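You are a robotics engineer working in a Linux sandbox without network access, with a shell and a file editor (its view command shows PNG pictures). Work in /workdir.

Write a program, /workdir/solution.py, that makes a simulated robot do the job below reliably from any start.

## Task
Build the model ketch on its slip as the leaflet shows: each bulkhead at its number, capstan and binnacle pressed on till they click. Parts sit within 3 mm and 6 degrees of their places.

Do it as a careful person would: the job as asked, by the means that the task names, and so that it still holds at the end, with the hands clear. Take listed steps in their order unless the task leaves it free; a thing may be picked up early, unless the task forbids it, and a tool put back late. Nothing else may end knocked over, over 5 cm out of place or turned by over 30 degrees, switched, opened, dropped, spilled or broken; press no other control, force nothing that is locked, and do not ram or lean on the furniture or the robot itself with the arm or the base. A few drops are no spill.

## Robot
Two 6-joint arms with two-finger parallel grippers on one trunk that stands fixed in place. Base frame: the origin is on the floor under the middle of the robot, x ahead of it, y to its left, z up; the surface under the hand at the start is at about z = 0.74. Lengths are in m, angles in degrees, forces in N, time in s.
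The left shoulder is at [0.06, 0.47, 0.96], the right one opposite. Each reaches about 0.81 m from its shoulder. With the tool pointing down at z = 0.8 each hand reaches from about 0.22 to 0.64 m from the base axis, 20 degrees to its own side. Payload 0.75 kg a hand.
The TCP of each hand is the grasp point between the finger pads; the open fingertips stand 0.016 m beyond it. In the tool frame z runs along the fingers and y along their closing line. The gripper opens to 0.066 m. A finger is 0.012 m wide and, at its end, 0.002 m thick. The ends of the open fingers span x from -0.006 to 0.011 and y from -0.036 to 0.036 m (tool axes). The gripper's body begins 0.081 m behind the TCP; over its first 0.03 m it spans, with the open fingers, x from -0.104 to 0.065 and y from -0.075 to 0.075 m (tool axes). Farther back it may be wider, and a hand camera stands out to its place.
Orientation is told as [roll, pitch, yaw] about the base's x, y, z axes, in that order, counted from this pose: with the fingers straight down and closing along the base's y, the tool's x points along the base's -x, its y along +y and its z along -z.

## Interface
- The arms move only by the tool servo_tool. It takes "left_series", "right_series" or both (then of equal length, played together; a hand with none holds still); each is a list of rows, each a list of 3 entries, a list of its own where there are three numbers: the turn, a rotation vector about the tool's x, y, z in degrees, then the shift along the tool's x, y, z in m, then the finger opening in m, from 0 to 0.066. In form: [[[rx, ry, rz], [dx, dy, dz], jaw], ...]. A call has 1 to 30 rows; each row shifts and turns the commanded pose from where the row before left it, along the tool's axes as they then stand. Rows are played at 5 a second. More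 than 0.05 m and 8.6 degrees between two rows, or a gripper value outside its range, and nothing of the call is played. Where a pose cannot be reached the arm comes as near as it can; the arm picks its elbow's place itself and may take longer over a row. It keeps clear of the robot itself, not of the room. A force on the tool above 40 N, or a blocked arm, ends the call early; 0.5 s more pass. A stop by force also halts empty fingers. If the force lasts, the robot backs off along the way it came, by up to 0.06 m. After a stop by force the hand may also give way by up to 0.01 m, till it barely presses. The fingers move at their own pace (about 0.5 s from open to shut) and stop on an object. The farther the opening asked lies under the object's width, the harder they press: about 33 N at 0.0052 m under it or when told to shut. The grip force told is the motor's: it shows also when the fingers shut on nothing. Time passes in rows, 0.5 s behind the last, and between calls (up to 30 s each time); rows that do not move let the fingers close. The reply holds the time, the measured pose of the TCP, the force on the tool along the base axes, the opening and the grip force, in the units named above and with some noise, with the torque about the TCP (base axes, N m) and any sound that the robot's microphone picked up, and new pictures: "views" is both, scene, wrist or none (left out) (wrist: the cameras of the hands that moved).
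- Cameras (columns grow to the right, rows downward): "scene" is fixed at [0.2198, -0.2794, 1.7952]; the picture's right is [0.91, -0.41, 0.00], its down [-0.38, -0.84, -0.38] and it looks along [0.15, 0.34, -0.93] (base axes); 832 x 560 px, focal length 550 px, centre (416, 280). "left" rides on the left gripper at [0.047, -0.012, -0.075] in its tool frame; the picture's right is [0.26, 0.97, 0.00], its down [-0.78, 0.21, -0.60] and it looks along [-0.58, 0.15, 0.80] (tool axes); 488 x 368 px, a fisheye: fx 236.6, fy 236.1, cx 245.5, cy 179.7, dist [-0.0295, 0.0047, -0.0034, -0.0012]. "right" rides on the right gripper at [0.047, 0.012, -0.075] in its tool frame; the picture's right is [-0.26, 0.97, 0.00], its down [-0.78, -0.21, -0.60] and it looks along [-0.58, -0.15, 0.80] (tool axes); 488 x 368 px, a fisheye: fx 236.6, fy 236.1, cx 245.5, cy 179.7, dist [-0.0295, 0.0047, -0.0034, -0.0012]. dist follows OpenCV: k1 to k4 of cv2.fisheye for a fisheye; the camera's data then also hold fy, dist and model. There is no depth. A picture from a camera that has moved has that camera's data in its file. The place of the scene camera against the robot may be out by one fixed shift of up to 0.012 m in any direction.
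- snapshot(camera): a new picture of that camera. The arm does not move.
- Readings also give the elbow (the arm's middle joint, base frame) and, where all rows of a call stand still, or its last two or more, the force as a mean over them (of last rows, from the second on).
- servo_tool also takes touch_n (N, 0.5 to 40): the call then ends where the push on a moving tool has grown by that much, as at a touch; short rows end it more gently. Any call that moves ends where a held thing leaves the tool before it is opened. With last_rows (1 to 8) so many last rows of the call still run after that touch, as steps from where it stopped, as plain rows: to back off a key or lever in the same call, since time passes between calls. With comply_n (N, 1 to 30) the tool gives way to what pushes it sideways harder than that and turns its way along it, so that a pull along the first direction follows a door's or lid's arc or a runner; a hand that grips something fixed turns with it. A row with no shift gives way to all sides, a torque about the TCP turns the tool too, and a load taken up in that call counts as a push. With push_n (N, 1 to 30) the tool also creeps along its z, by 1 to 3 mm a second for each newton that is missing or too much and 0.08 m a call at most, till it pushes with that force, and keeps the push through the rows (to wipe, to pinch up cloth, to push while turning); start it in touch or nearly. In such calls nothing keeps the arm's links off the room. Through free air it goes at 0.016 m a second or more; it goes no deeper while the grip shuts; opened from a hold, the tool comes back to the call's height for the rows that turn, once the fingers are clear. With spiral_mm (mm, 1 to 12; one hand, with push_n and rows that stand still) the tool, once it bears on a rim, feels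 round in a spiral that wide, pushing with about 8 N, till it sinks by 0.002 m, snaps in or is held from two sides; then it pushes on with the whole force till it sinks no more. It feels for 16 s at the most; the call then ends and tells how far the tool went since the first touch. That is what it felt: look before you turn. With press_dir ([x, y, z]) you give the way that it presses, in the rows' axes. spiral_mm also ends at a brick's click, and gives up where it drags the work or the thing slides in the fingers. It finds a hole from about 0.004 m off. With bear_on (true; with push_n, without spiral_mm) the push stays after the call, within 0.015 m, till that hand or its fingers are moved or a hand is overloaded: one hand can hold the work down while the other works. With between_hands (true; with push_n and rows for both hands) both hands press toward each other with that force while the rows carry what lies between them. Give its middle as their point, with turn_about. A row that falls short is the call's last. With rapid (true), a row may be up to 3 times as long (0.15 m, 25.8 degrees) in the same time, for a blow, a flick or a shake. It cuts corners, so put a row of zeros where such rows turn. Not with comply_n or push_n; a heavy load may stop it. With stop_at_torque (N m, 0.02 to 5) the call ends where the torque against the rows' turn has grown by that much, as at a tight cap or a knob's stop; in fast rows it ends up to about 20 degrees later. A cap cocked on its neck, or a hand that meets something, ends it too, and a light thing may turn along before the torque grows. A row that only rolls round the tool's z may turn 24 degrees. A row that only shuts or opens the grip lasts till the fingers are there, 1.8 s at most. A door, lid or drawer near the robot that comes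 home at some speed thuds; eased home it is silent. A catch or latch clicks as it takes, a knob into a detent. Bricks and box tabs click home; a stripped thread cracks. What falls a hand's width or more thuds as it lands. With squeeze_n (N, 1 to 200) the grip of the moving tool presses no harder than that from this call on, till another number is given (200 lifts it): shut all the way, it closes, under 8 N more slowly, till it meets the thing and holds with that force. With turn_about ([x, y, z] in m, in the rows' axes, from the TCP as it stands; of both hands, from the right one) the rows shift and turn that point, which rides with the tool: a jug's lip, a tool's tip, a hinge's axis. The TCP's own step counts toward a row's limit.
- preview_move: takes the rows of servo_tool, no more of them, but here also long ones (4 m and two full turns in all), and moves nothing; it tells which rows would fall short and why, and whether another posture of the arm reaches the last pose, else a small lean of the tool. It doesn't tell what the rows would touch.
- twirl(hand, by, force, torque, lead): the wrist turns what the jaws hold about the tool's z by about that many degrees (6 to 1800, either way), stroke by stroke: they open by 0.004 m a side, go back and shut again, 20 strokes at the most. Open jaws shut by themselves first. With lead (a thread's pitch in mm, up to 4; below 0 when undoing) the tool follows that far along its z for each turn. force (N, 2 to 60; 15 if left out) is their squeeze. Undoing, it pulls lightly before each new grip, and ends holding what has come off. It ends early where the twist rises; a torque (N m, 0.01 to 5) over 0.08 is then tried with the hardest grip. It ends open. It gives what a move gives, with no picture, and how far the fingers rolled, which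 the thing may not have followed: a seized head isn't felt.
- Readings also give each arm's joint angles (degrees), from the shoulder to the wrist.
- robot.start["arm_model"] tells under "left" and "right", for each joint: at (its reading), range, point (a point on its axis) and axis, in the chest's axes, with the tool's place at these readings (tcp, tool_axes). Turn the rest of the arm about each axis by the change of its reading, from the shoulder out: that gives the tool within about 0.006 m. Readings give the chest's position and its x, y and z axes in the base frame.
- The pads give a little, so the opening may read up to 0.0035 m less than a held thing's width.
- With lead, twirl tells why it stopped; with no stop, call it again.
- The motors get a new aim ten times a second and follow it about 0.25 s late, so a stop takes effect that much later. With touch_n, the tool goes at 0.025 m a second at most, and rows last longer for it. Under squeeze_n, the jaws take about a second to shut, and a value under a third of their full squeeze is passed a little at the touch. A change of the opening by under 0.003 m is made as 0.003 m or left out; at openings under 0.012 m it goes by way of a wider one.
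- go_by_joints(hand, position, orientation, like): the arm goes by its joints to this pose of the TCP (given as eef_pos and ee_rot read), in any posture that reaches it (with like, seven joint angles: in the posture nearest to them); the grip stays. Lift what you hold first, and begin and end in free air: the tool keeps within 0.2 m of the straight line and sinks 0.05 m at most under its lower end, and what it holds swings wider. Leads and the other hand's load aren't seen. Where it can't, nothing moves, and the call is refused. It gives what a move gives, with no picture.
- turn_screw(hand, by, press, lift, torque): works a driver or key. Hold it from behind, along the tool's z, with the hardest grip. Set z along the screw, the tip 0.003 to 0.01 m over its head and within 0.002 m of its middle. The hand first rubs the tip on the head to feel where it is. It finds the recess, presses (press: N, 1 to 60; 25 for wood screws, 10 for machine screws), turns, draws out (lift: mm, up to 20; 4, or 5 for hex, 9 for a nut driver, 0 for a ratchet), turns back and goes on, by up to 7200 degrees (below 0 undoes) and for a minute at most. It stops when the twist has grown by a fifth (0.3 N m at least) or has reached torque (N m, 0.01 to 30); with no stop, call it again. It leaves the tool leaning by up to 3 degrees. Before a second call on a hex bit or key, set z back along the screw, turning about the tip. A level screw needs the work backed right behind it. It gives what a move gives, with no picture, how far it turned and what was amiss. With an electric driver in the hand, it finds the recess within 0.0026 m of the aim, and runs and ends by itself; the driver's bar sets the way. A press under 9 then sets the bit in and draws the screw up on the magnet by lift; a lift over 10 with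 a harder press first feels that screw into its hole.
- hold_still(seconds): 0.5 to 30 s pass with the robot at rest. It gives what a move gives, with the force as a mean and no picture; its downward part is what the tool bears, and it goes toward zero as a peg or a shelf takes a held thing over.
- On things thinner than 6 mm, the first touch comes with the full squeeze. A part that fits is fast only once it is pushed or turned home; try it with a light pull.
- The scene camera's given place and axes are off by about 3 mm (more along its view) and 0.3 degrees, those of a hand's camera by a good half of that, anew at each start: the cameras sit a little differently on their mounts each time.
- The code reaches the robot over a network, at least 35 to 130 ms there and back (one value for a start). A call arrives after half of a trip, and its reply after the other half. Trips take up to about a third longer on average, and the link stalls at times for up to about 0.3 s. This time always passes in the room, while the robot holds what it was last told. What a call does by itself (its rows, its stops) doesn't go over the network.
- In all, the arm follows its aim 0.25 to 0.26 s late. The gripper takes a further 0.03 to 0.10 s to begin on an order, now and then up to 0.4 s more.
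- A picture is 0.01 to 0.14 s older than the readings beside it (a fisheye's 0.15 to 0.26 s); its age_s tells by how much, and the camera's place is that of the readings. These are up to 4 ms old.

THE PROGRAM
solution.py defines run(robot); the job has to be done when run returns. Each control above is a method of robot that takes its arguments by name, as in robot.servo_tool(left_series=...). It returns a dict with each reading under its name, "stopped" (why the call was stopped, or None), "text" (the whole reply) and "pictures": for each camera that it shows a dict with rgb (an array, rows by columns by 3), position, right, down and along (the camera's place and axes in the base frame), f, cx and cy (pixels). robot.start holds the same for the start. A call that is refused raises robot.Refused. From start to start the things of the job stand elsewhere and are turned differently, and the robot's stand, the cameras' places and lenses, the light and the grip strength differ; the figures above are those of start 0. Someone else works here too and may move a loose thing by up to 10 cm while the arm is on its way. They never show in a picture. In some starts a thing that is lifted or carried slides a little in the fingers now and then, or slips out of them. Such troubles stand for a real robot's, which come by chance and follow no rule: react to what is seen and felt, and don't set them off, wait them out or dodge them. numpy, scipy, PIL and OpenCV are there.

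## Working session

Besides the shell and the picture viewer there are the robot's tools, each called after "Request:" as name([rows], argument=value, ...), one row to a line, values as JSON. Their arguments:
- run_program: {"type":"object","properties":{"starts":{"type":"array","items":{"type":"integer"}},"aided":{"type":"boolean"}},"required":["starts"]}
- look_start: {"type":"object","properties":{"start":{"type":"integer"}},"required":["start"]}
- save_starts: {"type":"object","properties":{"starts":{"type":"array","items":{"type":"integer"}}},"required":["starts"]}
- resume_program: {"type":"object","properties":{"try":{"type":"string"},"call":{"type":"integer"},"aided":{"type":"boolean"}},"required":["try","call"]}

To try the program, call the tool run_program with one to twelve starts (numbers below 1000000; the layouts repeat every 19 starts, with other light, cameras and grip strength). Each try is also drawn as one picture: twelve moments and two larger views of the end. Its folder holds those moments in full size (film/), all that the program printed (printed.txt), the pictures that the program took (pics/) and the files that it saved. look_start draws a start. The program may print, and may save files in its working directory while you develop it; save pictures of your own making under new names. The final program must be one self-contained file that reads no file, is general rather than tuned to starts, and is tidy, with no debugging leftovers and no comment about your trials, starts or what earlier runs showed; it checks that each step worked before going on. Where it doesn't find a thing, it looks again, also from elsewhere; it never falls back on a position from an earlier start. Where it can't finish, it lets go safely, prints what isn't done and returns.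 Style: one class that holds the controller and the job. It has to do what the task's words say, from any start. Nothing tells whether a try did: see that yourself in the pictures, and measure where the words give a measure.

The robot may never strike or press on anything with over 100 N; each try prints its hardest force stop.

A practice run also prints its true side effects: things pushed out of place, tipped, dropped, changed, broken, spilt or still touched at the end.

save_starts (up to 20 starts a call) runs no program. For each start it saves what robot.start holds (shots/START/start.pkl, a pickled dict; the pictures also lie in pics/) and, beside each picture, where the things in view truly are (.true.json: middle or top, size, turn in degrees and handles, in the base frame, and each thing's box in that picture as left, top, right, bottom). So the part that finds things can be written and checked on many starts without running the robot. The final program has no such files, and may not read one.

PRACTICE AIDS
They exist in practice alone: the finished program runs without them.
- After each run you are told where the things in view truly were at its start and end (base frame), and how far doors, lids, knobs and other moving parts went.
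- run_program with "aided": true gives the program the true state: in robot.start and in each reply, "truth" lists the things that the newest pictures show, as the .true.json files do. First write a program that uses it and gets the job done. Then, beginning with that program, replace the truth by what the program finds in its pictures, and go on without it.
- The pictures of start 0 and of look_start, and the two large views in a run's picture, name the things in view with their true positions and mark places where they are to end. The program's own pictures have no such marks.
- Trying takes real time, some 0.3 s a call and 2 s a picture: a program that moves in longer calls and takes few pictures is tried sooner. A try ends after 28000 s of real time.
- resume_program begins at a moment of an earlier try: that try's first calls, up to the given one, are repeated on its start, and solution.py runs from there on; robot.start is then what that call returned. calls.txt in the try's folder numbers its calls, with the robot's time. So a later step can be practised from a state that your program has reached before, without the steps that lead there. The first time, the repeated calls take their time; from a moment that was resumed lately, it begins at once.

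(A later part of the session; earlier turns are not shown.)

```bash
cd /workdir && cat src/kit.py && cat dev/harness.py dev/m5.py dev/use.sh dev/mk.sh
```

```text
# ---------------------------------------------------------------- the kit
# Sizes in mm. Each thing's frame has its origin in the middle of its foot, z up and x toward the bow.

TABLE = 0.74
MAT = 8
STATIONS = 116 - 42.0 * np.arange(7)
HALF_BEAMS = (25, 40, 49, 53, 51, 45, 35)
RACK_PLACES = 44.0 * np.arange(-3, 4)
KEEL_TOP, DECK_TOP, HATCH_TOP = 85.7, 4.0, 16.2
BOW_PIN, STERN_PIN = 95.0, -115.0
FORE_STEP, AFT_STEP = 53.0, -73.0
SIDE_VIEW = (X, Z, -Y)
NUMBER_COLOURS = ('red', 'orange', 'yellow', 'green', 'blue', 'purple', 'white')


def pin(x, radius, foot, top):
    return lathe([(radius, foot), (radius, top - 2.7), (0.56 * radius, top)], x, 0, 12, True)


def rounded(half_x, half_y, radius):
    angle = np.radians([0, 30, 60, 90])
    corner = np.c_[half_x - radius + radius * np.cos(angle), half_y - radius + radius * np.sin(angle)]
    return np.r_[corner, corner[::-1] * (-1, 1), -corner, corner[::-1] * (1, -1)]


def slip_shape():
    top, low = KEEL_TOP, 59.8
    body = [(-157, low), (-157, 54.5), (-147, 16), (137, 16), (155.5, 50.5), (157.4, low)]
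    stem = [(166.2, 101.8), (153.2, 101.8), (149.1, top)]
    slots = [(x + side * half, z) for x in STATIONS
             for side, half, z in ((1, 4.3, top), (1, 3.07, top - 2.5), (1, 3.07, low),
                                   (-1, 3.07, low), (-1, 3.07, top - 2.5), (-1, 4.3, top))]
    ends = np.r_[152.5, STATIONS, -160.4]
    teeth = [rectangle(a + 3.4, b - 3.4, low, top) for a, b in zip(ends[1:], ends)]
    pieces = [box(-189.6, 189.6, -50.15, 50.15, 0, 16),
              prism(body[1:5] + stem + slots + [(-157, top)], -2.91, 2.91, SIDE_VIEW,
                    [body, stem + [body[-1], (149.1, low)]] + teeth)]
    for side in (-1, 1):
        pieces += [mark(rectangle(x - 12.14, x + 12.14, side * 23.77, side * 48.05), 16) for x in STATIONS]
        pieces += [box(-151, 139.7, side * 2.91, side * 4.0, 16, 29.1), box(-151, 139.7, side * 2.91, side * 18.1, 16, 17.4)]
        pieces += [box(x - 8.86, x + 8.86, side * 2.91, side * 8.8, 52, top) for x in (FORE_STEP, AFT_STEP)]
    return join(*pieces, pin(BOW_PIN, 2.5, top, 101), pin(STERN_PIN, 2.5, top, 101))


def rack_shape():
    ribs = [box(x + side * 3.45, x + side * 9.6, -35.1, 35.1, MAT, 20.4) for x in RACK_PLACES for side in (-1, 1)]
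    return join(prism(rounded(159.8, 79.7, 6), 0, MAT), *ribs)


def board_shape():
    return join(prism(rounded(164.8, 109.7, 6), 0, MAT), box(72, 148, -81, -55, MAT, 30))


def bench_room():
    """The bench's slab, the wall at its left end, and the room that the leaflet, the cloths and the next bench take up."""
    leaflet = prism([(-45, 0), (110, 280), (400, 280), (400, 0)], -240, 220, SIDE_VIEW)
    cloths = prism([(20, 0), (75, 55), (400, 55), (400, 0)], -600, 600, SIDE_VIEW)
    return join(box(-900, 900, -1200, 700, -50, 0), box(-900, 900, 592, 700, 0, 900), leaflet, cloths, box(-150, 400, -1200, -630, 0, 140))


def bulkhead_shape(beam):
    side = [(3.1, 24), (3.1, 3), (4.5, 0), (12, 0), (0.56 * beam, 11.6), (0.924 * beam, 34.7), (beam, 50)]
    wing = side[1:] + [(3.1, 50)]
    parts = [wing, [(-y, z) for y, z in wing], rectangle(-4, 4, 24, 50)]
    plate = prism(side + [(-y, z) for y, z in side[::-1]], -3.1, 3.1, (Y, Z, X), parts)
    tabs = [mark(rectangle(-12, 12, 27.7, 50), 3.1, (Y, Z, face)) for face in (X, -X)]
    return join(plate, *tabs, mark(rectangle(-3.1, 3.1, -12, 12), 50))


def deck_shape():
    side = [(149.4, 3), (137, 13.3), *zip(STATIONS, HALF_BEAMS), (-155, 29)]
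    holes = [mark(circle(x, 0, r), DECK_TOP) for x, r in ((STERN_PIN, 2.8), (BOW_PIN, 3.4), (AFT_STEP, 5.3), (FORE_STEP, 5.3))]
    pins = [pin(x, 2.8, DECK_TOP, 13.2) for x in (-49, -27)] + [pin(x, 2.3, HATCH_TOP, 23.5) for x in (7, 29)]
    return join(prism(side + [(x, -y) for x, y in side[::-1]], 0, DECK_TOP),
                box(-0.8, 37.2, -15, 15, DECK_TOP, HATCH_TOP), *holes, *pins)


def cabin_shape():
    roof = [(20.6, 22.5), (-20.6, 22.5)] + [(20.6 * y, 26.4 - 2.5 * y * y) for y in np.linspace(-1, 1, 7)]
    portholes = [mark(circle(x, 12.7, 2.9, 10), 19, (X, Z, face)) for x in (-12, 0, 12) for face in (Y, -Y)]
    return join(box(-21, 21, -19, 19, 0, 22.5), prism(roof, -22.7, 22.7, (Y, Z, X)), *portholes)


def dinghy_shape():
    angle = np.arange(24) * np.pi / 12
    along, across = np.cos(angle), np.sign(np.sin(angle)) * np.abs(np.sin(angle)) ** 1.34
    rings = [np.c_[a * along, b * across, np.full(24, z)]
             for a, b, z in ((23.4, 12.1, 0), (24, 12.55, 3), (23.6, 12.4, 7), (22.9, 10.4, 11), (21, 4.4, 15.6))]
    return join(loft(rings, True), box(-20.8, 20.8, -0.9, 0.9, 15.6, 16))


def capstan_shape():
    profile = [(11, 0), (11, 3.7), (7.6, 7), (7.2, 18), (10.9, 18.01), (10.9, 24), (5.5, 25.5), (0.5, 26)]
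    return join(lathe(profile), mark(circle(0, 0, 3.4), 0, (Y, X, -Z)))


def binnacle_shape():
    profile = [(9, 0), (9, 3), (6.7, 3.01), (6.7, 20.2), (8.9, 20.21), (8.9, 24), (7.6, 28), (5.1, 30.8), (0.5, 32.1)]
    return join(lathe(profile), mark(circle(0, 0, 2.5), 0, (Y, X, -Z)))


def mast_shape(height, collar):
    return join(lathe([(5, 0), (5, 60), (4.5, collar), (3.4, height)], count=16),
                lathe([(8.2, collar - 1.4), (8.2, collar + 1.4)], count=16), lathe([(4.4, height), (4.4, height + 2.4)], count=16))


def coat(colour, shape, count=24, key=False, outlined=False, cover=()):
    """Points of one colour, spread over those faces of a shape that no block covers. A key is a spot to search for,
    which may lie at any of its anchors; an outlined coat is not surrounded by its colour."""
    faces = [(b.corners[hull.simplices], hull.equations[:, :3]) for b in shape.blocks for hull in [ConvexHull(b.corners)]]
    corners, normals = (np.concatenate(v) for v in zip(*faces))
    area = np.linalg.norm(np.cross(corners[:, 1] - corners[:, 0], corners[:, 2] - corners[:, 0]), axis=1)
    for b in [*shape.blocks, *cover]:
        area[((corners.mean(1) + 0.1 * MM * normals) @ b.normals.T + b.offsets < 0).all(1)] = 0
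    face = np.searchsorted(np.cumsum(area), (np.arange(count) + 0.5) / count * area.sum())
    points = np.einsum('nk,nkd->nd', np.random.default_rng(0).dirichlet((1, 1, 1), count), corners[face])
    corners = corners.reshape(-1, 3)
    corners = corners[ConvexHull(corners).vertices]
    centre = (corners.min(0) + corners.max(0)) / 2
    return Record(colour=colour, points=points, normals=normals[face], corners=corners[::len(corners) // 50 + 1], key=key,
                  outlined=outlined, area=area.sum() / 2, centre=centre, anchors=centre[None], size=np.median(np.ptp(corners, axis=0)))


def make_coats():
    """The colours by which each thing is found."""
    def mat(x, y, *more):
        rim = [box(-x, x, side * (y - 9), side * y, 7, 8) for side in (-1, 1)] + [box(side * (x - 7), side * x, -y, y, 7, 8) for side in (-1, 1)]
        return [coat('mat', join(*rim), 120, True, True), *more]

    def mast(height, collar):
        shaft = coat('spar', lathe([(4.5, 0), (3.4, height)], count=8), 60, True, True)
        shaft.anchors = np.outer(np.arange(6, height, 12) * MM, Z)
        return [shaft, coat('white', lathe([(8.2, collar - 1.4), (8.2, collar + 1.4)], count=8), 16, True, True)]

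    squares = [coat(colour, box(x - 11, x + 11, side * 25, side * 47, 15.9, 16), 12, colour in ('red', 'blue'))
               for x, colour in zip(STATIONS, NUMBER_COLOURS) for side in (-1, 1)]
    coats = {'bench': [coat('bench', box(-395, -380, -596, 596, -1, 0), 120)],
             'slip': squares + [coat('brown', join(box(-188, -160, -50, 50, 15.9, 16), box(160, 188, -50, 50, 15.9, 16)), 80)],
             'rack': mat(159.8, 79.7, coat('wood', join(*[box(x - 9, x + 9, -34, 34, 20, 20.4) for x in RACK_PLACES]), 40)),
             'board': mat(164.8, 109.7, coat('wood', box(72, 148, -81, -55, 29.9, 30)), coat('mat', box(-150, 60, -75, -25, 7.9, 8), 60)),
             'deck': [coat('mahogany', box(-0.8, 37.2, -15, 15, DECK_TOP, HATCH_TOP), 40, True, True),
                      coat('wood', Record(blocks=deck_shape().blocks[:1]), 120, outlined=True)],
             'capstan': [coat('iron', capstan_shape(), 80, True, True)],
             'binnacle': [coat('brass', binnacle_shape(), 80, True, True)],
             'cabin': [coat('white', box(-22.7, 22.7, -20.4, 20.4, 25.9, 26), 80, True, True),
                       coat('mahogany', box(-21, 21, -18.8, 18.8, 0, 22.6), 40, True, True, cabin_shape().blocks[1:])],
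             'dinghy': [coat('white', Record(blocks=dinghy_shape().blocks[:1]), 80, True, True)],
             'short mast': mast(136, 106.2), 'tall mast': mast(186, 142.9)}
    for k, (colour, beam) in enumerate(zip(NUMBER_COLOURS, HALF_BEAMS)):
        legs = [box(-3.1, 3.1, side * 5, side * 0.5 * beam, 14, 26) for side in (-1, 1)]
        wings = [box(-3.1, 3.1, side * 14, side * 0.9 * beam, 36, 48) for side in (-1, 1)]
        coats[f'bulkhead {k + 1}'] = [coat(colour, box(-3.1, 3.1, -12, 12, 27.7, 50), 48, True, True), coat('wood', join(*legs, *wings), 30)]
    return coats


def pinches(point, closing, width, tilts, depths, cost=0.0, ahead=-Z):
    """Grasps as (pose, width, cost). They close along a line through a point; the fingers point ahead but for a tilt
    about that line, and their tips reach by one of the depths beyond the point."""
    grasps = []
    for tilt in tilts:
        along = turn(closing * tilt * DEG) @ ahead
        for across in (closing, -closing):
            axes = np.column_stack([np.cross(across, along), across, along])
            unseen = 0.3 * (axes[:2, 0] @ point[:2] > 0)
            grasps += [(pose((point + along * (depth - FINGERTIP / MM)) * MM, axes), width * MM,
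                        cost + unseen + 0.6 * (min(abs(tilt), 90) / 60) ** 2 + 0.06 * (depths[0] - depth))
                       for depth in depths]
    return grasps


def slip_ends():
    """The grasps of the keel's ends, which stay free under the deck."""
    grasps = pinches((161, 0, 94), Y, 6, (0, 20, 40, 60), (6,)) + pinches((-152, 0, 46), Y, 6, (-42, -50, -60), (5,))
    return np.array([tool for tool, _, _ in grasps])


def stances(shape, downs):
    """The poses in which a shape lies on a level top with one of these directions down."""
    corners = np.concatenate([b.corners for b in shape.blocks])
    tips = [Rotation.align_vectors([-Z], [down])[0].as_matrix() for down in downs]
    middle = (corners.min(0) + corners.max(0)) / 2
    return np.array([pose(np.r_[-(tip @ middle)[:2], -(corners @ tip[2]).min()], tip) for tip in tips])


def make_kit():
    """The bases and the parts, the parts in the leaflet's order."""
    tilts, steep = (0, 12, 25, 35, 45), (0, 15, 28, 40, 52, 65, 78, 90, 110, 135)
    both = tilts + tuple(-tilt for tilt in tilts[1:])

    def kind(shape, grasps=(), turns=1, host=None, x=0, z=0, entry=(0, 0), downs=(-Z,), clicks=False, twin=None, store=None,
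             places=(), least=0.5, top=None):
        """A thing looks the same in so many turns about its z, and much the same when turned over by twin. A part has its
        seat on a host; entry tells how high over the seat it is still clear of it, and how high it is already caught.
        Its store is a base with places that hold such parts. At least that share of its edges shows in a picture. Its top
        is the point on which it can be pressed."""
        turns = np.array([flat_pose(0, 0, 0, 2 * np.pi * k / turns) for k in range(turns)])
        poses, widths, costs = map(np.array, zip(*grasps or [(np.eye(4), 0, 0)]))
        return dict(shape=shape, solid=solid(shape.blocks), turns=turns, stances=stances(shape, downs), host=host,
                    grasps=Record(poses=turns[:, None] @ poses, widths=widths, costs=costs),
                    seat=pose((x * MM, 0, z * MM)), entry=entry[0] * MM, caught=entry[1] * MM, clicks=clicks,
                    twin=twin, store=store, places=np.array([pose(np.multiply(place, MM)) for place in places]), least=least,
                    top=Z * shape.a[:, 2].max() if top is None else np.array(top) * MM)

    def bulkhead(x, beam):
        grasps = [grasp for y in (18, 25) if y < beam - 6
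                  for grasp in pinches((0, y, 41), X, 6, (10, 0, -15, -25, -35, -45), (8, 5), 0.02 * (y - 18))]
        grasps += pinches((0, 18, 41), X, 6, (-70, -110, -150), (6,), 0.5) + pinches((0, 8, 25), Z, 50, (0, 25, -25), (1.5, -0.5), 1, -X)
        return kind(bulkhead_shape(beam), grasps, 2, 'slip', x, KEEL_TOP - 50, (50, 19), (X, -X, -Z), store='rack')

    def fitting(shape, head, width, x):
        height = shape.a[:, 2].max() / MM
        grasps = pinches((0, 0, head), Y, width, steep, (11, 8, 5)) + pinches((0, 0, 2), Y, width, (0, 35, 70, 95, 120), (6, 3.5), 1, Z)
        grasps += pinches((0, 0, height / 2), Z, height, (0, 25, -25), (6, 3.5), 1, -X)
        return kind(shape, grasps, 16, 'slip', x, KEEL_TOP + DECK_TOP, (12, 6), (-Z, X, -X, Z), True, pose(Z * height * MM, turn(X * np.pi)),
                    least=0.35)

    def mast(height, collar, x):
        grasps = pinches((0, 0, collar + 15), Y, 8.4, steep, (12, 4), collar / 80)
        grasps += [grasp for z in (70, collar - 24) for grasp in pinches((0, 0, z), Y, 9.6, steep[3:], (12, 3.5), (z - 70) / 50)]
        return kind(mast_shape(height, collar), grasps, 16, 'deck', x, 56 - KEEL_TOP, (34, 24), (X,), store='board', least=0.4)

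    handles = ((11, 6), (-31, 6), (FORE_STEP, 17.7), (AFT_STEP, 17.7))
    kit = {'bench': dict(kind(bench_room()), shape=mark(rectangle(-395.8, 395.8, -596.6, 596.6), 0)),
           'slip': kind(slip_shape(), [g for x, w in handles for g in pinches((x, 0, 78), Y, w, both, (12, 7), abs(x) / 60)]),
           'rack': kind(rack_shape(), [g for x in RACK_PLACES for g in pinches((x, 0, 17), X, 19, both, (7, 4), abs(x) / 100)],
                        places=[(x, 0, MAT) for x in RACK_PLACES]),
           'board': kind(board_shape(), twin=flat_pose(0, 0, 0, np.pi), places=[(85, -68, MAT), (135, -68, MAT)])}
    kit |= {f'bulkhead {k + 1}': bulkhead(x, beam) for k, (x, beam) in enumerate(zip(STATIONS, HALF_BEAMS))}
    hatch = pinches((18, 0, 12), Y, 30, both, (6, 3)) + pinches((18, 0, 12), X, 38, both, (6, 3))
    house = [grasp for closing, roof, walls in ((X, 45.4, 42), (Y, 40.8, 38)) for grasp in
             pinches((0, 0, 24), closing, roof, tilts + (60, 80), (12, 7)) + pinches((0, 0, 8), closing, walls, (0, 30, 60, 90), (6,), 1, Z)]
    boat = [grasp for depths, cost in (((3.5, 2), 0), ((0,), 1.3), ((-3,), 3)) for closing, width, more in ((Y, 25, 0), (X, 47.5, 0.6))
            for grasp in pinches((0, 0, 6), closing, width, tilts + (60,), depths, cost + more)]
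    boat += pinches((0, 0, 3), Y, 25.5, (0, 30, 60), (5,), 1, Z) + pinches((0, 0, 3), X, 47.5, (0, 30, 60), (5,), 1, Z)
    kit['deck'] = kind(deck_shape(), hatch, 1, 'slip', 0, KEEL_TOP, (16, 10), twin=flat_pose(36 * MM, 0, 0, np.pi),
                       top=(18, 0, HATCH_TOP))
    kit['capstan'] = fitting(capstan_shape(), 20, 22, BOW_PIN)
    kit['binnacle'] = fitting(binnacle_shape(), 23, 18, STERN_PIN)
    kit['cabin'] = kind(cabin_shape(), house, 2, 'deck', -38, DECK_TOP, (10, 4.5), (-Z, X, Y, Z), twin=flat_pose(0, 0, 0, np.pi / 2))
    kit['dinghy'] = kind(dinghy_shape(), boat, 2, 'deck', 18, HATCH_TOP + 1.6, (6.5, 2.5), (-Z, Z))
    kit['short mast'] = mast(136, 106.2, AFT_STEP)
    kit['tall mast'] = mast(186, 142.9, FORE_STEP)
    coats = make_coats()
    return {name: dict(fields, coats=coats[name], keys=[coat for coat in coats[name] if coat.key]) for name, fields in kit.items()}


import pickle, time, traceback
np.set_printoptions(precision=1, suppress=True, linewidth=200)
WID={50:1,80:2,98:3,106:4,102:5,90:6,70:7}
def tkey(t):
    n=t['name']
    if n=='bulkhead': return 'bulkhead %d'%WID[round(t['size'][1]*1000)]
    return {'keel building slip':'slip','ship deck':'deck','ship cabin':'cabin','bulkhead board':'rack','ship fittings board':'board','ketch leaflet':'leaflet'}.get(n,n)
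class Spy:
    def __init__(s,robot): s.r=robot; s.start=robot.start; s.Refused=robot.Refused; s.n=0; s.T={}; s.eat(robot.start); s.dev=None
    def eat(s,rep):
        for t in rep.get('truth',None) or []: s.T[tkey(t)]=t
    def __getattr__(s,name):
        f=getattr(s.r,name)
        def call(**kw):
            rep=f(**kw); s.n+=1; s.eat(rep)
            extra=[l for l in rep['text'].split('\n') if l and not l.startswith(('left_','right_','chest','time_s')) and 'joints allow' not in l] if name!='snapshot' else []
            if extra or rep.get('stopped'): s.dev.note('REPLY',name,rep.get('stopped'),extra)
            return rep
        return call
class Dev(KetchBuilder):
    def __init__(s,robot):
        s.f=open('log.txt','w'); s.g=open('steps.txt','w'); s.shots=[]; s.t0=time.time(); spy=Spy(robot); spy.dev=s
        if RESUME:
            s.task=None; s.robot=spy; spy.n,st=pickle.load(open(RESUME,'rb')); vars(s).update(st)
            for n,k in make_kit().items():
                vars(s.things[n]).update(k)
                for f in('pressed','snags','picks'): vars(s.things[n]).setdefault(f,0)
        else: super().__init__(spy)
    def note(s,*a,file=None):
        print('[%d]'%s.robot.n,*['%.2f'%x if isinstance(x,float) else x for x in a],file=file or s.f,flush=True)
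        if not file: s.note(*a,file=s.g)
    def snap(s,camera):
        v=super().snap(camera); v.n=s.robot.n; v.fits={}
        v.truth=dict(s.robot.T); s.shots.append(dict(n=v.n,cam=camera.name,view=v))
        if len(s.shots)>4: x=s.shots[-5]; x['view']=Record(**{k:w for k,w in vars(x['view']).items() if k not in('smooth','screens','camera','maps','tones','free')})
        return v
    def measure(s,view,thing,*a,**k):
        before=s.place(thing)
        fit=super().measure(view,thing,*a,**k); d=difference(fit.pose,before)
        s.note('   see',view.camera.name,thing.name,'%.2f/%d'%(fit.share,fit.count),'ok' if fit.good else 'BAD','%.1fmm %.1fdeg'%(np.linalg.norm(d[:3])/MM,np.linalg.norm(d[3:])/DEG),file=s.g)
        if hasattr(view,'fits'):
            view.fits[thing.name]=(fit.pose,fit.share,fit.count); view.poses={t.name:s.place(t) for t in s.known()}
            view.hands={n:(a.width,s.place(a),a.held and a.held.name) for n,a in s.arms.items()}; view.pose=s.place(view.camera)
        return fit
    def step_down(s,arm,node,goal,step,*a,**k):
        super().step_down(arm,node,goal,step,*a,**k); d=difference(s.place(node),goal)
        s.note('      step',d[:3]/MM,d[3:]/DEG,'lag %.1f'%(s.lag(arm)/MM),'F',s.reply[arm.name+'_wrist_force'],'w %.1f'%(arm.width/MM),file=s.g)
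    def taus(s,arm):
        fr=arm_frames(arm.shoulder,arm.q); F=np.array(s.reply[arm.name+'_wrist_force']); M=np.array(s.reply[arm.name+'_wrist_torque'])
        return np.cross(fr.axes,fr.tool[:3,3]-fr.points)@F+fr.axes@M
    def play(s,arm,aims,*a,**k):
        try: super().play(arm,aims,*a,**k)
        finally:
            if VERBOSE: s.note('        play',len(aims),'q',' '.join('%.2f'%x for x in arm.q/DEG),'lead',' '.join('%.2f'%x for x in (solve_joints(arm.shoulder,arm.aim)-arm.q)/DEG),'tau',' '.join('%.2f'%x for x in s.taus(arm)),file=s.g)
    def press(s,arm,tool,force):
        super().press(arm,tool,force); d=difference(s.place(arm),tool)
        s.note('      press',d[:3]/MM,d[3:]/DEG,'lag %.1f'%(s.lag(arm)/MM),'F',s.reply[arm.name+'_wrist_force'],'w %.1f'%(arm.width/MM),file=s.g)
    def travel(s,arm,goal,*a):
        s.note('travel',arm.name,brief(goal),file=s.g)
        try: super().travel(arm,goal,*a)
        except RuntimeError as e:
            if 'no free' in str(e): s.stuck=(arm.name,goal); s.checkpoint('stuck%d'%s.robot.n)
            raise
    def true_err(s,thing):
        t=s.robot.T.get(thing.name)
        return '' if t is None else ((s.middle(thing)-t['centre'])/MM).round(1)
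    def find(s,thing,*a):
        t=time.process_time(); super().find(thing,*a); s.note('found',thing.name,brief(s.place(thing)),s.true_err(thing),'%.0fs'%(time.process_time()-t))
    def feel_in(s,arm,part,goal):
        n=s.robot.n; r=super().feel_in(arm,part,goal); d=difference(s.place(part),goal); s.note('feel',r,s.robot.n-n,d[:3]/MM,'q3 %.0f'%(arm.q[2]/DEG)); return r
    def mount(s,part):
        if s.seated(part): return True
        s.checkpoint(part.name); ok=super().mount(part)
        m=s.misfit(part); s.note('MOUNTED' if ok else 'FAILED',part.name,m[:3]/MM,m[3:]/DEG,'sim %.0f cpu %.0f'%(s.reply['time_s'],time.process_time())); return ok
    def persist(s,thing,done,step,*a):
        def f(t):
            try: step(t)
            except Exception as e: s.note('TROUBLE',repr(e)); raise
        return super().persist(thing,done,f,*a)
    def survey(s):
        super().survey(); s.note('SURVEY sim %.0f'%s.reply['time_s'],[a.errors[0]/DEG for a in s.arms.values()]); s.checkpoint('survey')
    def review(s,parts):
        n=s.robot.n; super().review(parts); s.note('review',s.robot.n-n,[p.name for p in parts if not s.seated(p)]); s.checkpoint('review%d'%s.robot.n)
    def bring_home(s,base):
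        s.note('home',base.name,(difference(s.place(base),base.home)*(1e3,1e3,1,1,1,1/DEG))[[0,1,5]],s.true_err(base)); super().bring_home(base)
    def checkpoint(s,tag):
        st={k:v for k,v in vars(s).items() if k not in('robot','f','g','shots','t0')}; st['reply']={k:v for k,v in s.reply.items() if k!='pictures'}
        pickle.dump((s.robot.n,st),open('cp_%s.pkl'%tag.replace(' ',''),'wb')); s.note('== checkpoint',tag)
    def save(s):
        out=[]
        for x in s.shots:
            v=x['view']; out.append({k:getattr(v,k) for k in vars(v) if k not in('smooth','screens','camera','maps','tones','free')}|dict(cam=x['cam']))
        pickle.dump(out,open('shots.pkl','wb')); pickle.dump(s.robot.T,open('truth.pkl','wb')); s.note('calls',s.robot.n,'pictures',len(out),'sim %.0f'%s.reply['time_s'],'real %.0f'%(time.time()-s.t0),'cpu %.0f'%time.process_time())
    def from_truth(s):
        for a in s.arms.values(): s.rest(a)
        v=s.snap(s.scene); T=s.robot.T
        flat=((2*MM,2*MM,.3*MM),(.1*DEG,.1*DEG,1*DEG))
        fp=lambda t,z,dy=0: flat_pose(*t['centre'][:2],z,(t['yaw']+dy)*DEG)
        s.put(s.slip,None,fp(T['slip'],TABLE),*flat); s.put(s.rack,None,fp(T['bulkhead 5'],TABLE),*flat)
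        s.put(s.board,None,fp(T['deck'],TABLE)@pose((.002,-.048,0)),*flat)
        for k,n in enumerate([3,6,1,5,7,2,4]): s.put(s.things['bulkhead %d'%n],s.rack,pose((RACK_PLACES[k]*MM,0,MAT*MM)),(.3*MM,1*MM,.2*MM),(.3*DEG,.5*DEG,.3*DEG))
        s.put(s.things['deck'],None,fp(T['deck'],.748)@pose((.003,0,0)),*flat)
        for n in('short mast','tall mast','cabin','dinghy','capstan','binnacle'):
            t=T[n]; P=fp(t,t['foot_top_z'][0])
            if n=='binnacle' and t['tilt']>60: P=pose(t['centre'],turn(X*90*DEG))@pose((0,0,-.016))
            s.put(s.things[n],None,P,(1.5*MM,1.5*MM,.5*MM),(.5*DEG,.5*DEG,2*DEG))
        s.put(s.bench,None,flat_pose(*(s.place(s.board)[:2,3]+(.187,.333)),TABLE,0),(.02,.02,.3*MM),(.05*DEG,.05*DEG,1*DEG))
        for b in(s.slip,s.rack,s.board,s.bench): s.measure(v,b,.3)
def brief(x):
    if isinstance(x,Record): return getattr(x,'name','rec')
    if isinstance(x,np.ndarray): return '(%.3f %.3f %.3f y%.0f t%.0f)'%(*x[:3,3],yaw_of(x)/DEG,np.arccos(min(abs(x[2,2]),1))/DEG) if x.shape==(4,4) else 'arr'
    if isinstance(x,(tuple,list)): return '['+' '.join(map(brief,x[:4]))+']' if not(x and isinstance(x[0],list)) else 'list'
    return '%.2f'%x if isinstance(x,float) else 'fn' if callable(x) else str(x)
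def traced(name,short):
    def f(s,*a,**k):
        t=time.process_time(); n=s.robot.n
        if not name.startswith('plan'): s.note(name,*map(brief,a),file=None if short else s.g)
        r=getattr(KetchBuilder,name)(s,*a,**k)
        if name.startswith('plan'): s.note(name,*map(brief,a),'->',brief(r),'%.1fs'%(time.process_time()-t),file=None if short else s.g)
        return r
    if hasattr(KetchBuilder,name): setattr(Dev,name,f)
for n in('plan_carry','plan_pick','plan_stand','plan_relay','plan_tow','drag','put_down','examine','verify','hand_over','plan_detour','press_on','plan_press','set_aside'): traced(n,True)
for n in('take','fit','look','overview','close_in','see_held','push_home','let_go','check_seat','withdraw','plan_fit','recover'): traced(n,False)
RESUME=None
VERBOSE=False
def run(robot):
    d=Dev(robot)
    try: main(d)
    except Exception: d.note(traceback.format_exc())
    d.save(); print('\n'*3000)
def main(d):
    if RESUME: d.read(d.robot.start)
    d.note('UNDONE',d.build())
cd /workdir; sh dev/mk.sh; cat dev/lib.py dev/harness.py dev/$1.py > solution.py; python3 -m pyflakes solution.py 2>/dev/null | head; python3 -c "import ast;ast.parse(open('solution.py').read())"
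cd /workdir; cat src/geo.py src/fit.py src/arm.py src/kit.py $( [ -f src/seek.py ] && echo src/seek.py ) src/world.py src/move.py $( [ -f src/find.py ] && echo src/find.py ) src/plan.py src/job.py > dev/lib.py
```

```bash
cd /workdir && cat src/world.py && cat src/arm.py
```

```text
SNAGS = 4


class KetchBuilder:
    """Builds the ketch: keeps an estimate of the arms, cameras and things, plans the moves and does the job."""

    def __init__(self, robot):
        self.robot = robot
        self.cov = np.zeros((0, 0))
        self.nodes = []
        self.task = None
        self.arms = {name: self.add_arm(name) for name in ('left', 'right')}
        self.read(robot.start)
        self.scene = self.add_node(name='scene', arm=None, error=SCENE_CAMERA_ERROR)
        self.put(self.scene, None, make_view(robot.start['pictures']['scene']).told, 8 * MM, 0.3 * DEG)
        self.things = {name: self.add_node(name=name, known=False, lost=True, touched=False, clicked=False, pressed=0,
                                           sights=(), tries=0, picks=0, snags=0, stock=0, **kind)
                       for name, kind in make_kit().items()}
        self.bench, self.slip, self.rack, self.board, *self.parts = self.things.values()
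        self.deck = self.things['deck']

    # ------------------------------------------------------------ the estimate
    # Cameras and things hang on an arm, on one another or on the room. One Kalman filter holds the errors of them all
    # and of the arms' joint readings, so every picture of a known thing also calibrates the arm that took it.

    def add_node(self, size=6, **fields):
        slots = np.arange(size) + len(self.cov)
        self.cov = np.pad(self.cov, (0, size))
        self.nodes.append(Record(slots=slots, parent=None, local=np.eye(4), **fields))
        return self.nodes[-1]

    def add_arm(self, name):
        start = self.robot.start
        model, chest = start['arm_model'][name], np.array(start['chest position'])
        arm = self.add_node(12, name=name, shoulder=chest + model['point'][1], errors=np.zeros((2, 6)), q=None,
                            aim=None, synced=False, jaw=WIDEST, held=None, calibrated=False)
        self.cov[arm.slots, arm.slots] = np.r_[JOINT_OFFSETS, JOINT_WOBBLE] ** 2
        lens = make_view(start['pictures'][name])
        mount = inverse(read_pose(start[name + '_eef_pos'], start[name + '_ee_rot'])) @ lens.told
        arm.camera = self.add_node(name=name, arm=arm, lens=lens, error=HAND_CAMERA_ERROR)
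        self.put(arm.camera, arm, mount, 1.5 * MM, 0.2 * DEG)
        return arm

    def read(self, reply):
        """Take in the readings of a reply."""
        for name, arm in self.arms.items():
            self.set_joints(arm, read_pose(reply[name + '_eef_pos'], reply[name + '_ee_rot']))
            arm.width = reply[name + '_width']
        if self.task and any(sound in reply['text'] for sound in ('snap', 'click')):
            self.task.clicked = True
        self.reply = reply

    def set_joints(self, arm, tool):
        """The part of a joint's error that depends on the posture is forgotten as the arm moves."""
        q = solve_joints(arm.shoulder, tool)
        kept = 1.0 if arm.q is None else np.exp(-np.linalg.norm(q - arm.q) / (60 * DEG))
        slots = arm.slots[6:]
        self.cov[slots] *= kept
        self.cov[:, slots] *= kept
        self.cov[slots, slots] += (1 - kept ** 2) * JOINT_WOBBLE ** 2
        arm.errors[1] *= kept
        arm.q = q

    @staticmethod
    def joints(arm):
        """The true joint angles."""
        return arm.q + arm.errors.sum(0)

    def place(self, node):
        if node is None:
            return np.eye(4)
        if hasattr(node, 'shoulder'):
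            return arm_frames(node.shoulder, self.joints(node)).tool
        return self.place(node.parent) @ node.local

    def put(self, node, parent, local, shift, angle, pivot=None):
        """Start a node's estimate afresh; shift and angle are its standard deviations in the parent's axes."""
        node.parent, node.local, node.known, node.lost = parent, local, True, False
        self.cov[node.slots] = self.cov[:, node.slots] = 0
        self.loosen(node, shift, angle, pivot)

    def hang(self, node, parent, shift, angle):
        """Hang a node on another parent, where it is."""
        self.put(node, parent, inverse(self.place(parent)) @ self.place(node), shift, angle)

    def loosen(self, node, shift, angle, pivot=None):
        """Allow that the node has shifted, and turned about a point of its parent; a round thing's spin never shows."""
        spread = swing(node.local, node.local[:3, 3] if pivot is None else pivot, shift, angle)
        if len(getattr(node, 'turns', ())) > 2:
            spread[3:] -= np.outer(node.local[:3, 2], node.local[:3, 2] @ spread[3:])
        self.cov[np.ix_(node.slots, node.slots)] += spread @ spread.T

    def motions(self, node, point):
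        """How each of the filter's errors shifts and turns a point that rides on the node."""
        out = np.zeros((6, len(self.cov)))
        while node is not None:
            if hasattr(node, 'shoulder'):
                frames = arm_frames(node.shoulder, self.joints(node))
                out[:, node.slots] = np.tile(np.c_[np.cross(frames.axes, point - frames.points), frames.axes].T, 2)
            else:
                axes = self.place(node.parent)[:3, :3]
                out[:3, node.slots[:3]] = out[3:, node.slots[3:]] = axes
                out[:3, node.slots[3:]] = np.cross(axes.T, point - self.place(node)[:3, 3]).T
            node = node.parent
        return out

    def correct(self, errors):
        for node in self.nodes:
            if hasattr(node, 'shoulder'):
                node.errors += errors[node.slots].reshape(2, 6)
            else:
                node.local = nudged(node.local, errors[node.slots])

    # ------------------------------------------------------------ looking

    def known(self, *but):
        return [thing for thing in self.things.values() if thing.known and not any(thing is other for other in but)]

    def shapes(self, *but):
        return [(thing.shape, self.place(thing)) for thing in self.known(self.bench, *but)]

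    def set_screens(self, view):
        """Bring the view's pose up to date and note what the hands hide in it."""
        view.pose = self.place(view.camera)
        view.screens = [screen for arm in self.arms.values() for screen in self.screens(arm, own=arm is view.camera.arm)]

    def screens(self, arm, q=None, own=False):
        frames = arm_frames(arm.shoulder, self.joints(arm) if q is None else q)
        return [(hand_screen(round(arm.width, 3), own), frames.tool)] + [(FOREARM, frames.forearm)] * (not own)

    def measure(self, view, thing, least=None):
        """Fit a thing to a picture and, if it fits, let the filter learn from it."""
        for final in (False, True):
            self.set_screens(view)
            prior = self.place(thing)
            motions = self.motions(thing, prior[:3, 3]) - self.motions(view.camera, prior[:3, 3])
            cov = motions @ self.cov @ motions.T + np.diag(view.camera.error ** 2)
            fit = match_shape(view, thing.shape, prior, np.linalg.cholesky(cov), self.shapes(thing))
            fit.good = fit.count >= 15 and fit.share >= (least or thing.least)
            if not fit.good:
                return fit
            gain, step = self.cov @ motions.T @ np.linalg.inv(cov), difference(fit.pose, prior)
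            self.correct(gain @ step)
            if final or np.linalg.norm(step[3:]) < 1.5 * DEG:
                self.cov -= gain @ (cov - fit.cov) @ gain.T
                self.cov = (self.cov + self.cov.T) / 2
                self.set_screens(view)
                return fit

    def snap(self, camera):
        view = make_view(self.robot.snapshot(camera=camera.name)['pictures'][camera.name])
        view.camera = camera
        return view

    def observe(self, view, *things):
        """Measure things and what they stand on; tells for each whether it was seen (None: out of sight)."""
        links = []
        for thing in things:
            line = []
            while thing is not None and not hasattr(thing, 'shoulder'):
                line, thing = [thing] + line, thing.parent
            links += [link for link in line if not any(link is other for other in links)]
        fits = {thing.name: self.measure(view, thing) for thing in links}
        return {name: True if fit.good else False if fit.count >= 30 else None for name, fit in fits.items()}


# ---------------------------------------------------------------- arms
# Six joints, counted as on the right arm. Lengths of the hand's parts are in mm, h running back from the TCP.

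JOINT_AXES = (Z, Y, Y, Z, Y, Z)
LINKS = np.array([(0, 0, 0), (0.05955, 0, 0.3), (0, 0, 0.3), (0, 0, 0), (0, 0, 0), (0, 0, 0.1997)])
JOINT_LOW, JOINT_HIGH = np.array([(-120, -50, 27, -150, 14, -168), (120, 68, 150, 150, 120, 168)]) * DEG
STIFFNESS = np.array([43, 265, 227, 10.4, 37, 10.4])
REST = np.array([0, -32, 120, 0, 85, 0]) * DEG
UPRIGHT = np.array([0, -14, 105, 0, 85, 0]) * DEG
WIDEST = 0.066
FINGERTIP = 17 * MM
PADS = pose(Z * 0.01)
IN_HAND = (1.3 * MM, 0.8 * MM, 1.3 * MM), (DEG, 2 * DEG, 1.5 * DEG), PADS[:3, 3]
FINGERS_DOWN = np.diag([-1.0, 1.0, -1.0])


def arm_frames(shoulder, q):
    """A point on each joint's axis, the axes, and the poses of the upper arm, the forearm and the tool."""
    place, axes, links = shoulder, np.eye(3), []
    for angle, axis, link in zip(q, JOINT_AXES, LINKS):
        axes = axes @ turn(axis * angle)
        links.append(pose(place, axes))
        place = place + axes @ link
    return Record(points=np.array([T[:3, 3] for T in links]), upper=links[1], forearm=links[3], tool=pose(place, axes),
                  axes=np.array([T[:3, :3] @ axis for T, axis in zip(links, JOINT_AXES)]))


def solve_joints(shoulder, tools):
    """The joint angles for poses of the tool, elbow up; the arm is stretched toward a pose that is too far."""
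    x, y, z = np.moveaxis(tools[..., :3, 3] - tools[..., :3, :3] @ LINKS[5] - shoulder, -1, 0)
    upper, fore, crook = np.linalg.norm(LINKS[1]), LINKS[2, 2], np.arctan2(LINKS[1, 0], LINKS[1, 2])
    span = np.clip(np.sqrt(x * x + y * y + z * z), 0.05, upper + fore - 1e-6)
    waist = np.arctan2(y, x)
    lean = np.arctan2(np.hypot(x, y), z) - crook - np.arccos((upper ** 2 + span ** 2 - fore ** 2) / (2 * upper * span))
    elbow = crook + np.arccos((span ** 2 - upper ** 2 - fore ** 2) / (2 * upper * fore))
    a, b, c = np.moveaxis(tools[..., :3, :3], (-2, -1), (0, 1))
    a, b = np.cos(waist) * a + np.sin(waist) * b, np.cos(waist) * b - np.sin(waist) * a
    a, c = np.cos(lean + elbow) * a - np.sin(lean + elbow) * c, np.cos(lean + elbow) * c + np.sin(lean + elbow) * a
    return np.stack([waist, lean, elbow, np.arctan2(b[2], a[2]), np.arccos(np.clip(c[2], -1, 1)),
                     np.arctan2(c[1], -c[0])], -1)


def joint_room(q):
    """How far the joints are from the ends of their working range."""
    return np.minimum(q - JOINT_LOW, JOINT_HIGH - q).min(-1)


def sweep(shoulder, q0, q1):
    """Roughly how far the hand's parts travel between two postures."""
    step = np.abs(q1 - q0)
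    tools = [arm_frames(shoulder, q).tool[:3, 3] for q in (q0, (q0 + q1) / 2, q1)]
    return np.linalg.norm(np.diff(tools, axis=0), axis=1).sum() + 0.15 * np.linalg.norm(step)


def joint_leads(q):
    """How far the motors' aim has to lie beyond the joints for them to move down and up their range."""
    heavy = np.sin(max(q[1], 0))
    return (np.array([-0.12, -1.7 - 1.7 * heavy, -0.7, -0.15, -0.15, -0.15]) * DEG,
            np.array([0.15, -0.05 - 0.4 * heavy, -0.05, 0.15, 0.15, 0.15]) * DEG)


def read_pose(place, angles):
    return pose(place, Rotation.from_euler('xyz', angles, degrees=True).as_matrix() @ FINGERS_DOWN)


def hand_blocks(opening):
    """Convex blocks that cover the fingers and the gripper's body, in the tool's frame."""
    def hull(*sections):
        return np.array([(x, y, -h) for h, xs, ys in sections for x in xs for y in ys], float)

    finger = [hull((-17.5, (-4, 7), (0, 2.5)), (0, (-10, 10), (0, 9.5)), (30, (-24, 15), (3, 25)), (46, (-29, 17), (5, 30))),
              hull((31, (10, 17), (4, 30)), (39, (10, 27), (4, 30)), (50, (10, 27), (4, 30)), (57, (10, 22), (4, 30))),
              hull((46, (-29, 22), (5, 31)), (76, (-21, 21), (5, 31)))]
    fingers = [(points + Y * opening / 2 / MM) * (1, side, 1) for points in finger for side in (-1, 1)]
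    body = [hull((near, xs, (-half, half)), (far, xs, (-half, half))) for near, far, xs, half in (
        (71, 100, (-37, 25), 75), (68, 100, (25, 66), 36), (100, 135, (-37, 25), 37), (83, 130, (-104, -35), 25),
        (135, 230, (-35, 35), 35))]
    return fingers + body


JOINT_OFFSETS = np.array([1.2, 1.0, 1.0, 3.0, 2.0, 3.0]) * DEG
JOINT_WOBBLE = np.array([0.06, 0.08, 0.1, 0.2, 0.2, 0.2]) * DEG
HAND_CAMERA_ERROR = np.repeat([0.12 * MM, 0.08 * DEG], 3)
SCENE_CAMERA_ERROR = np.repeat([2.5 * MM, 0.4 * DEG], 3)


@lru_cache(maxsize=64)
def hand_screen(opening, own):
    """What a hand hides from its own camera, or from another."""
    blocks = hand_blocks(opening)[:7] if own else hand_blocks(opening)
    margin = 1.5 if own else 3.0
    corners = margin * np.array([(x, y, z) for x in (-1, 1) for y in (-1, 1) for z in (-1, 1)])
    return join(*[screen((points[:, None] + corners).reshape(-1, 3)) for points in blocks])


def hand_solids():
    blocks = [block(points) for points in hand_blocks(0)]
    return solid(blocks[0:6:2]), solid(blocks[1:6:2]), solid(blocks[6:], 8 * MM), solid(FOREARM.blocks, 12 * MM)


FOREARM = box(-36, 36, -36, 36, -330, 30)
HAND = hand_solids()
UPPER_ARM = solid(box(-22, 85, -50, 50, 170, 325).blocks, 20 * MM)
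STAND = solid(join(box(-230, 185, -610, 610, 700, 850), *[box(-60, 165, y - 105, y + 105, 850, 890) for y in (-470, 470)]).blocks, 12 * MM)
UNSEEN = solid(join(box(150, 1000, -800, 800, 700, 950), box(-300, 1000, 635, 700, 700, 1500)).blocks, 0.05)


def hand_bodies(tool, opening):
    """The fingers and the gripper's body as (solid, pose)."""
    side = tool[:3, 1] * opening / 2
    return [(HAND[0], shifted(tool, -side)), (HAND[1], shifted(tool, side)), (HAND[2], tool)]
```

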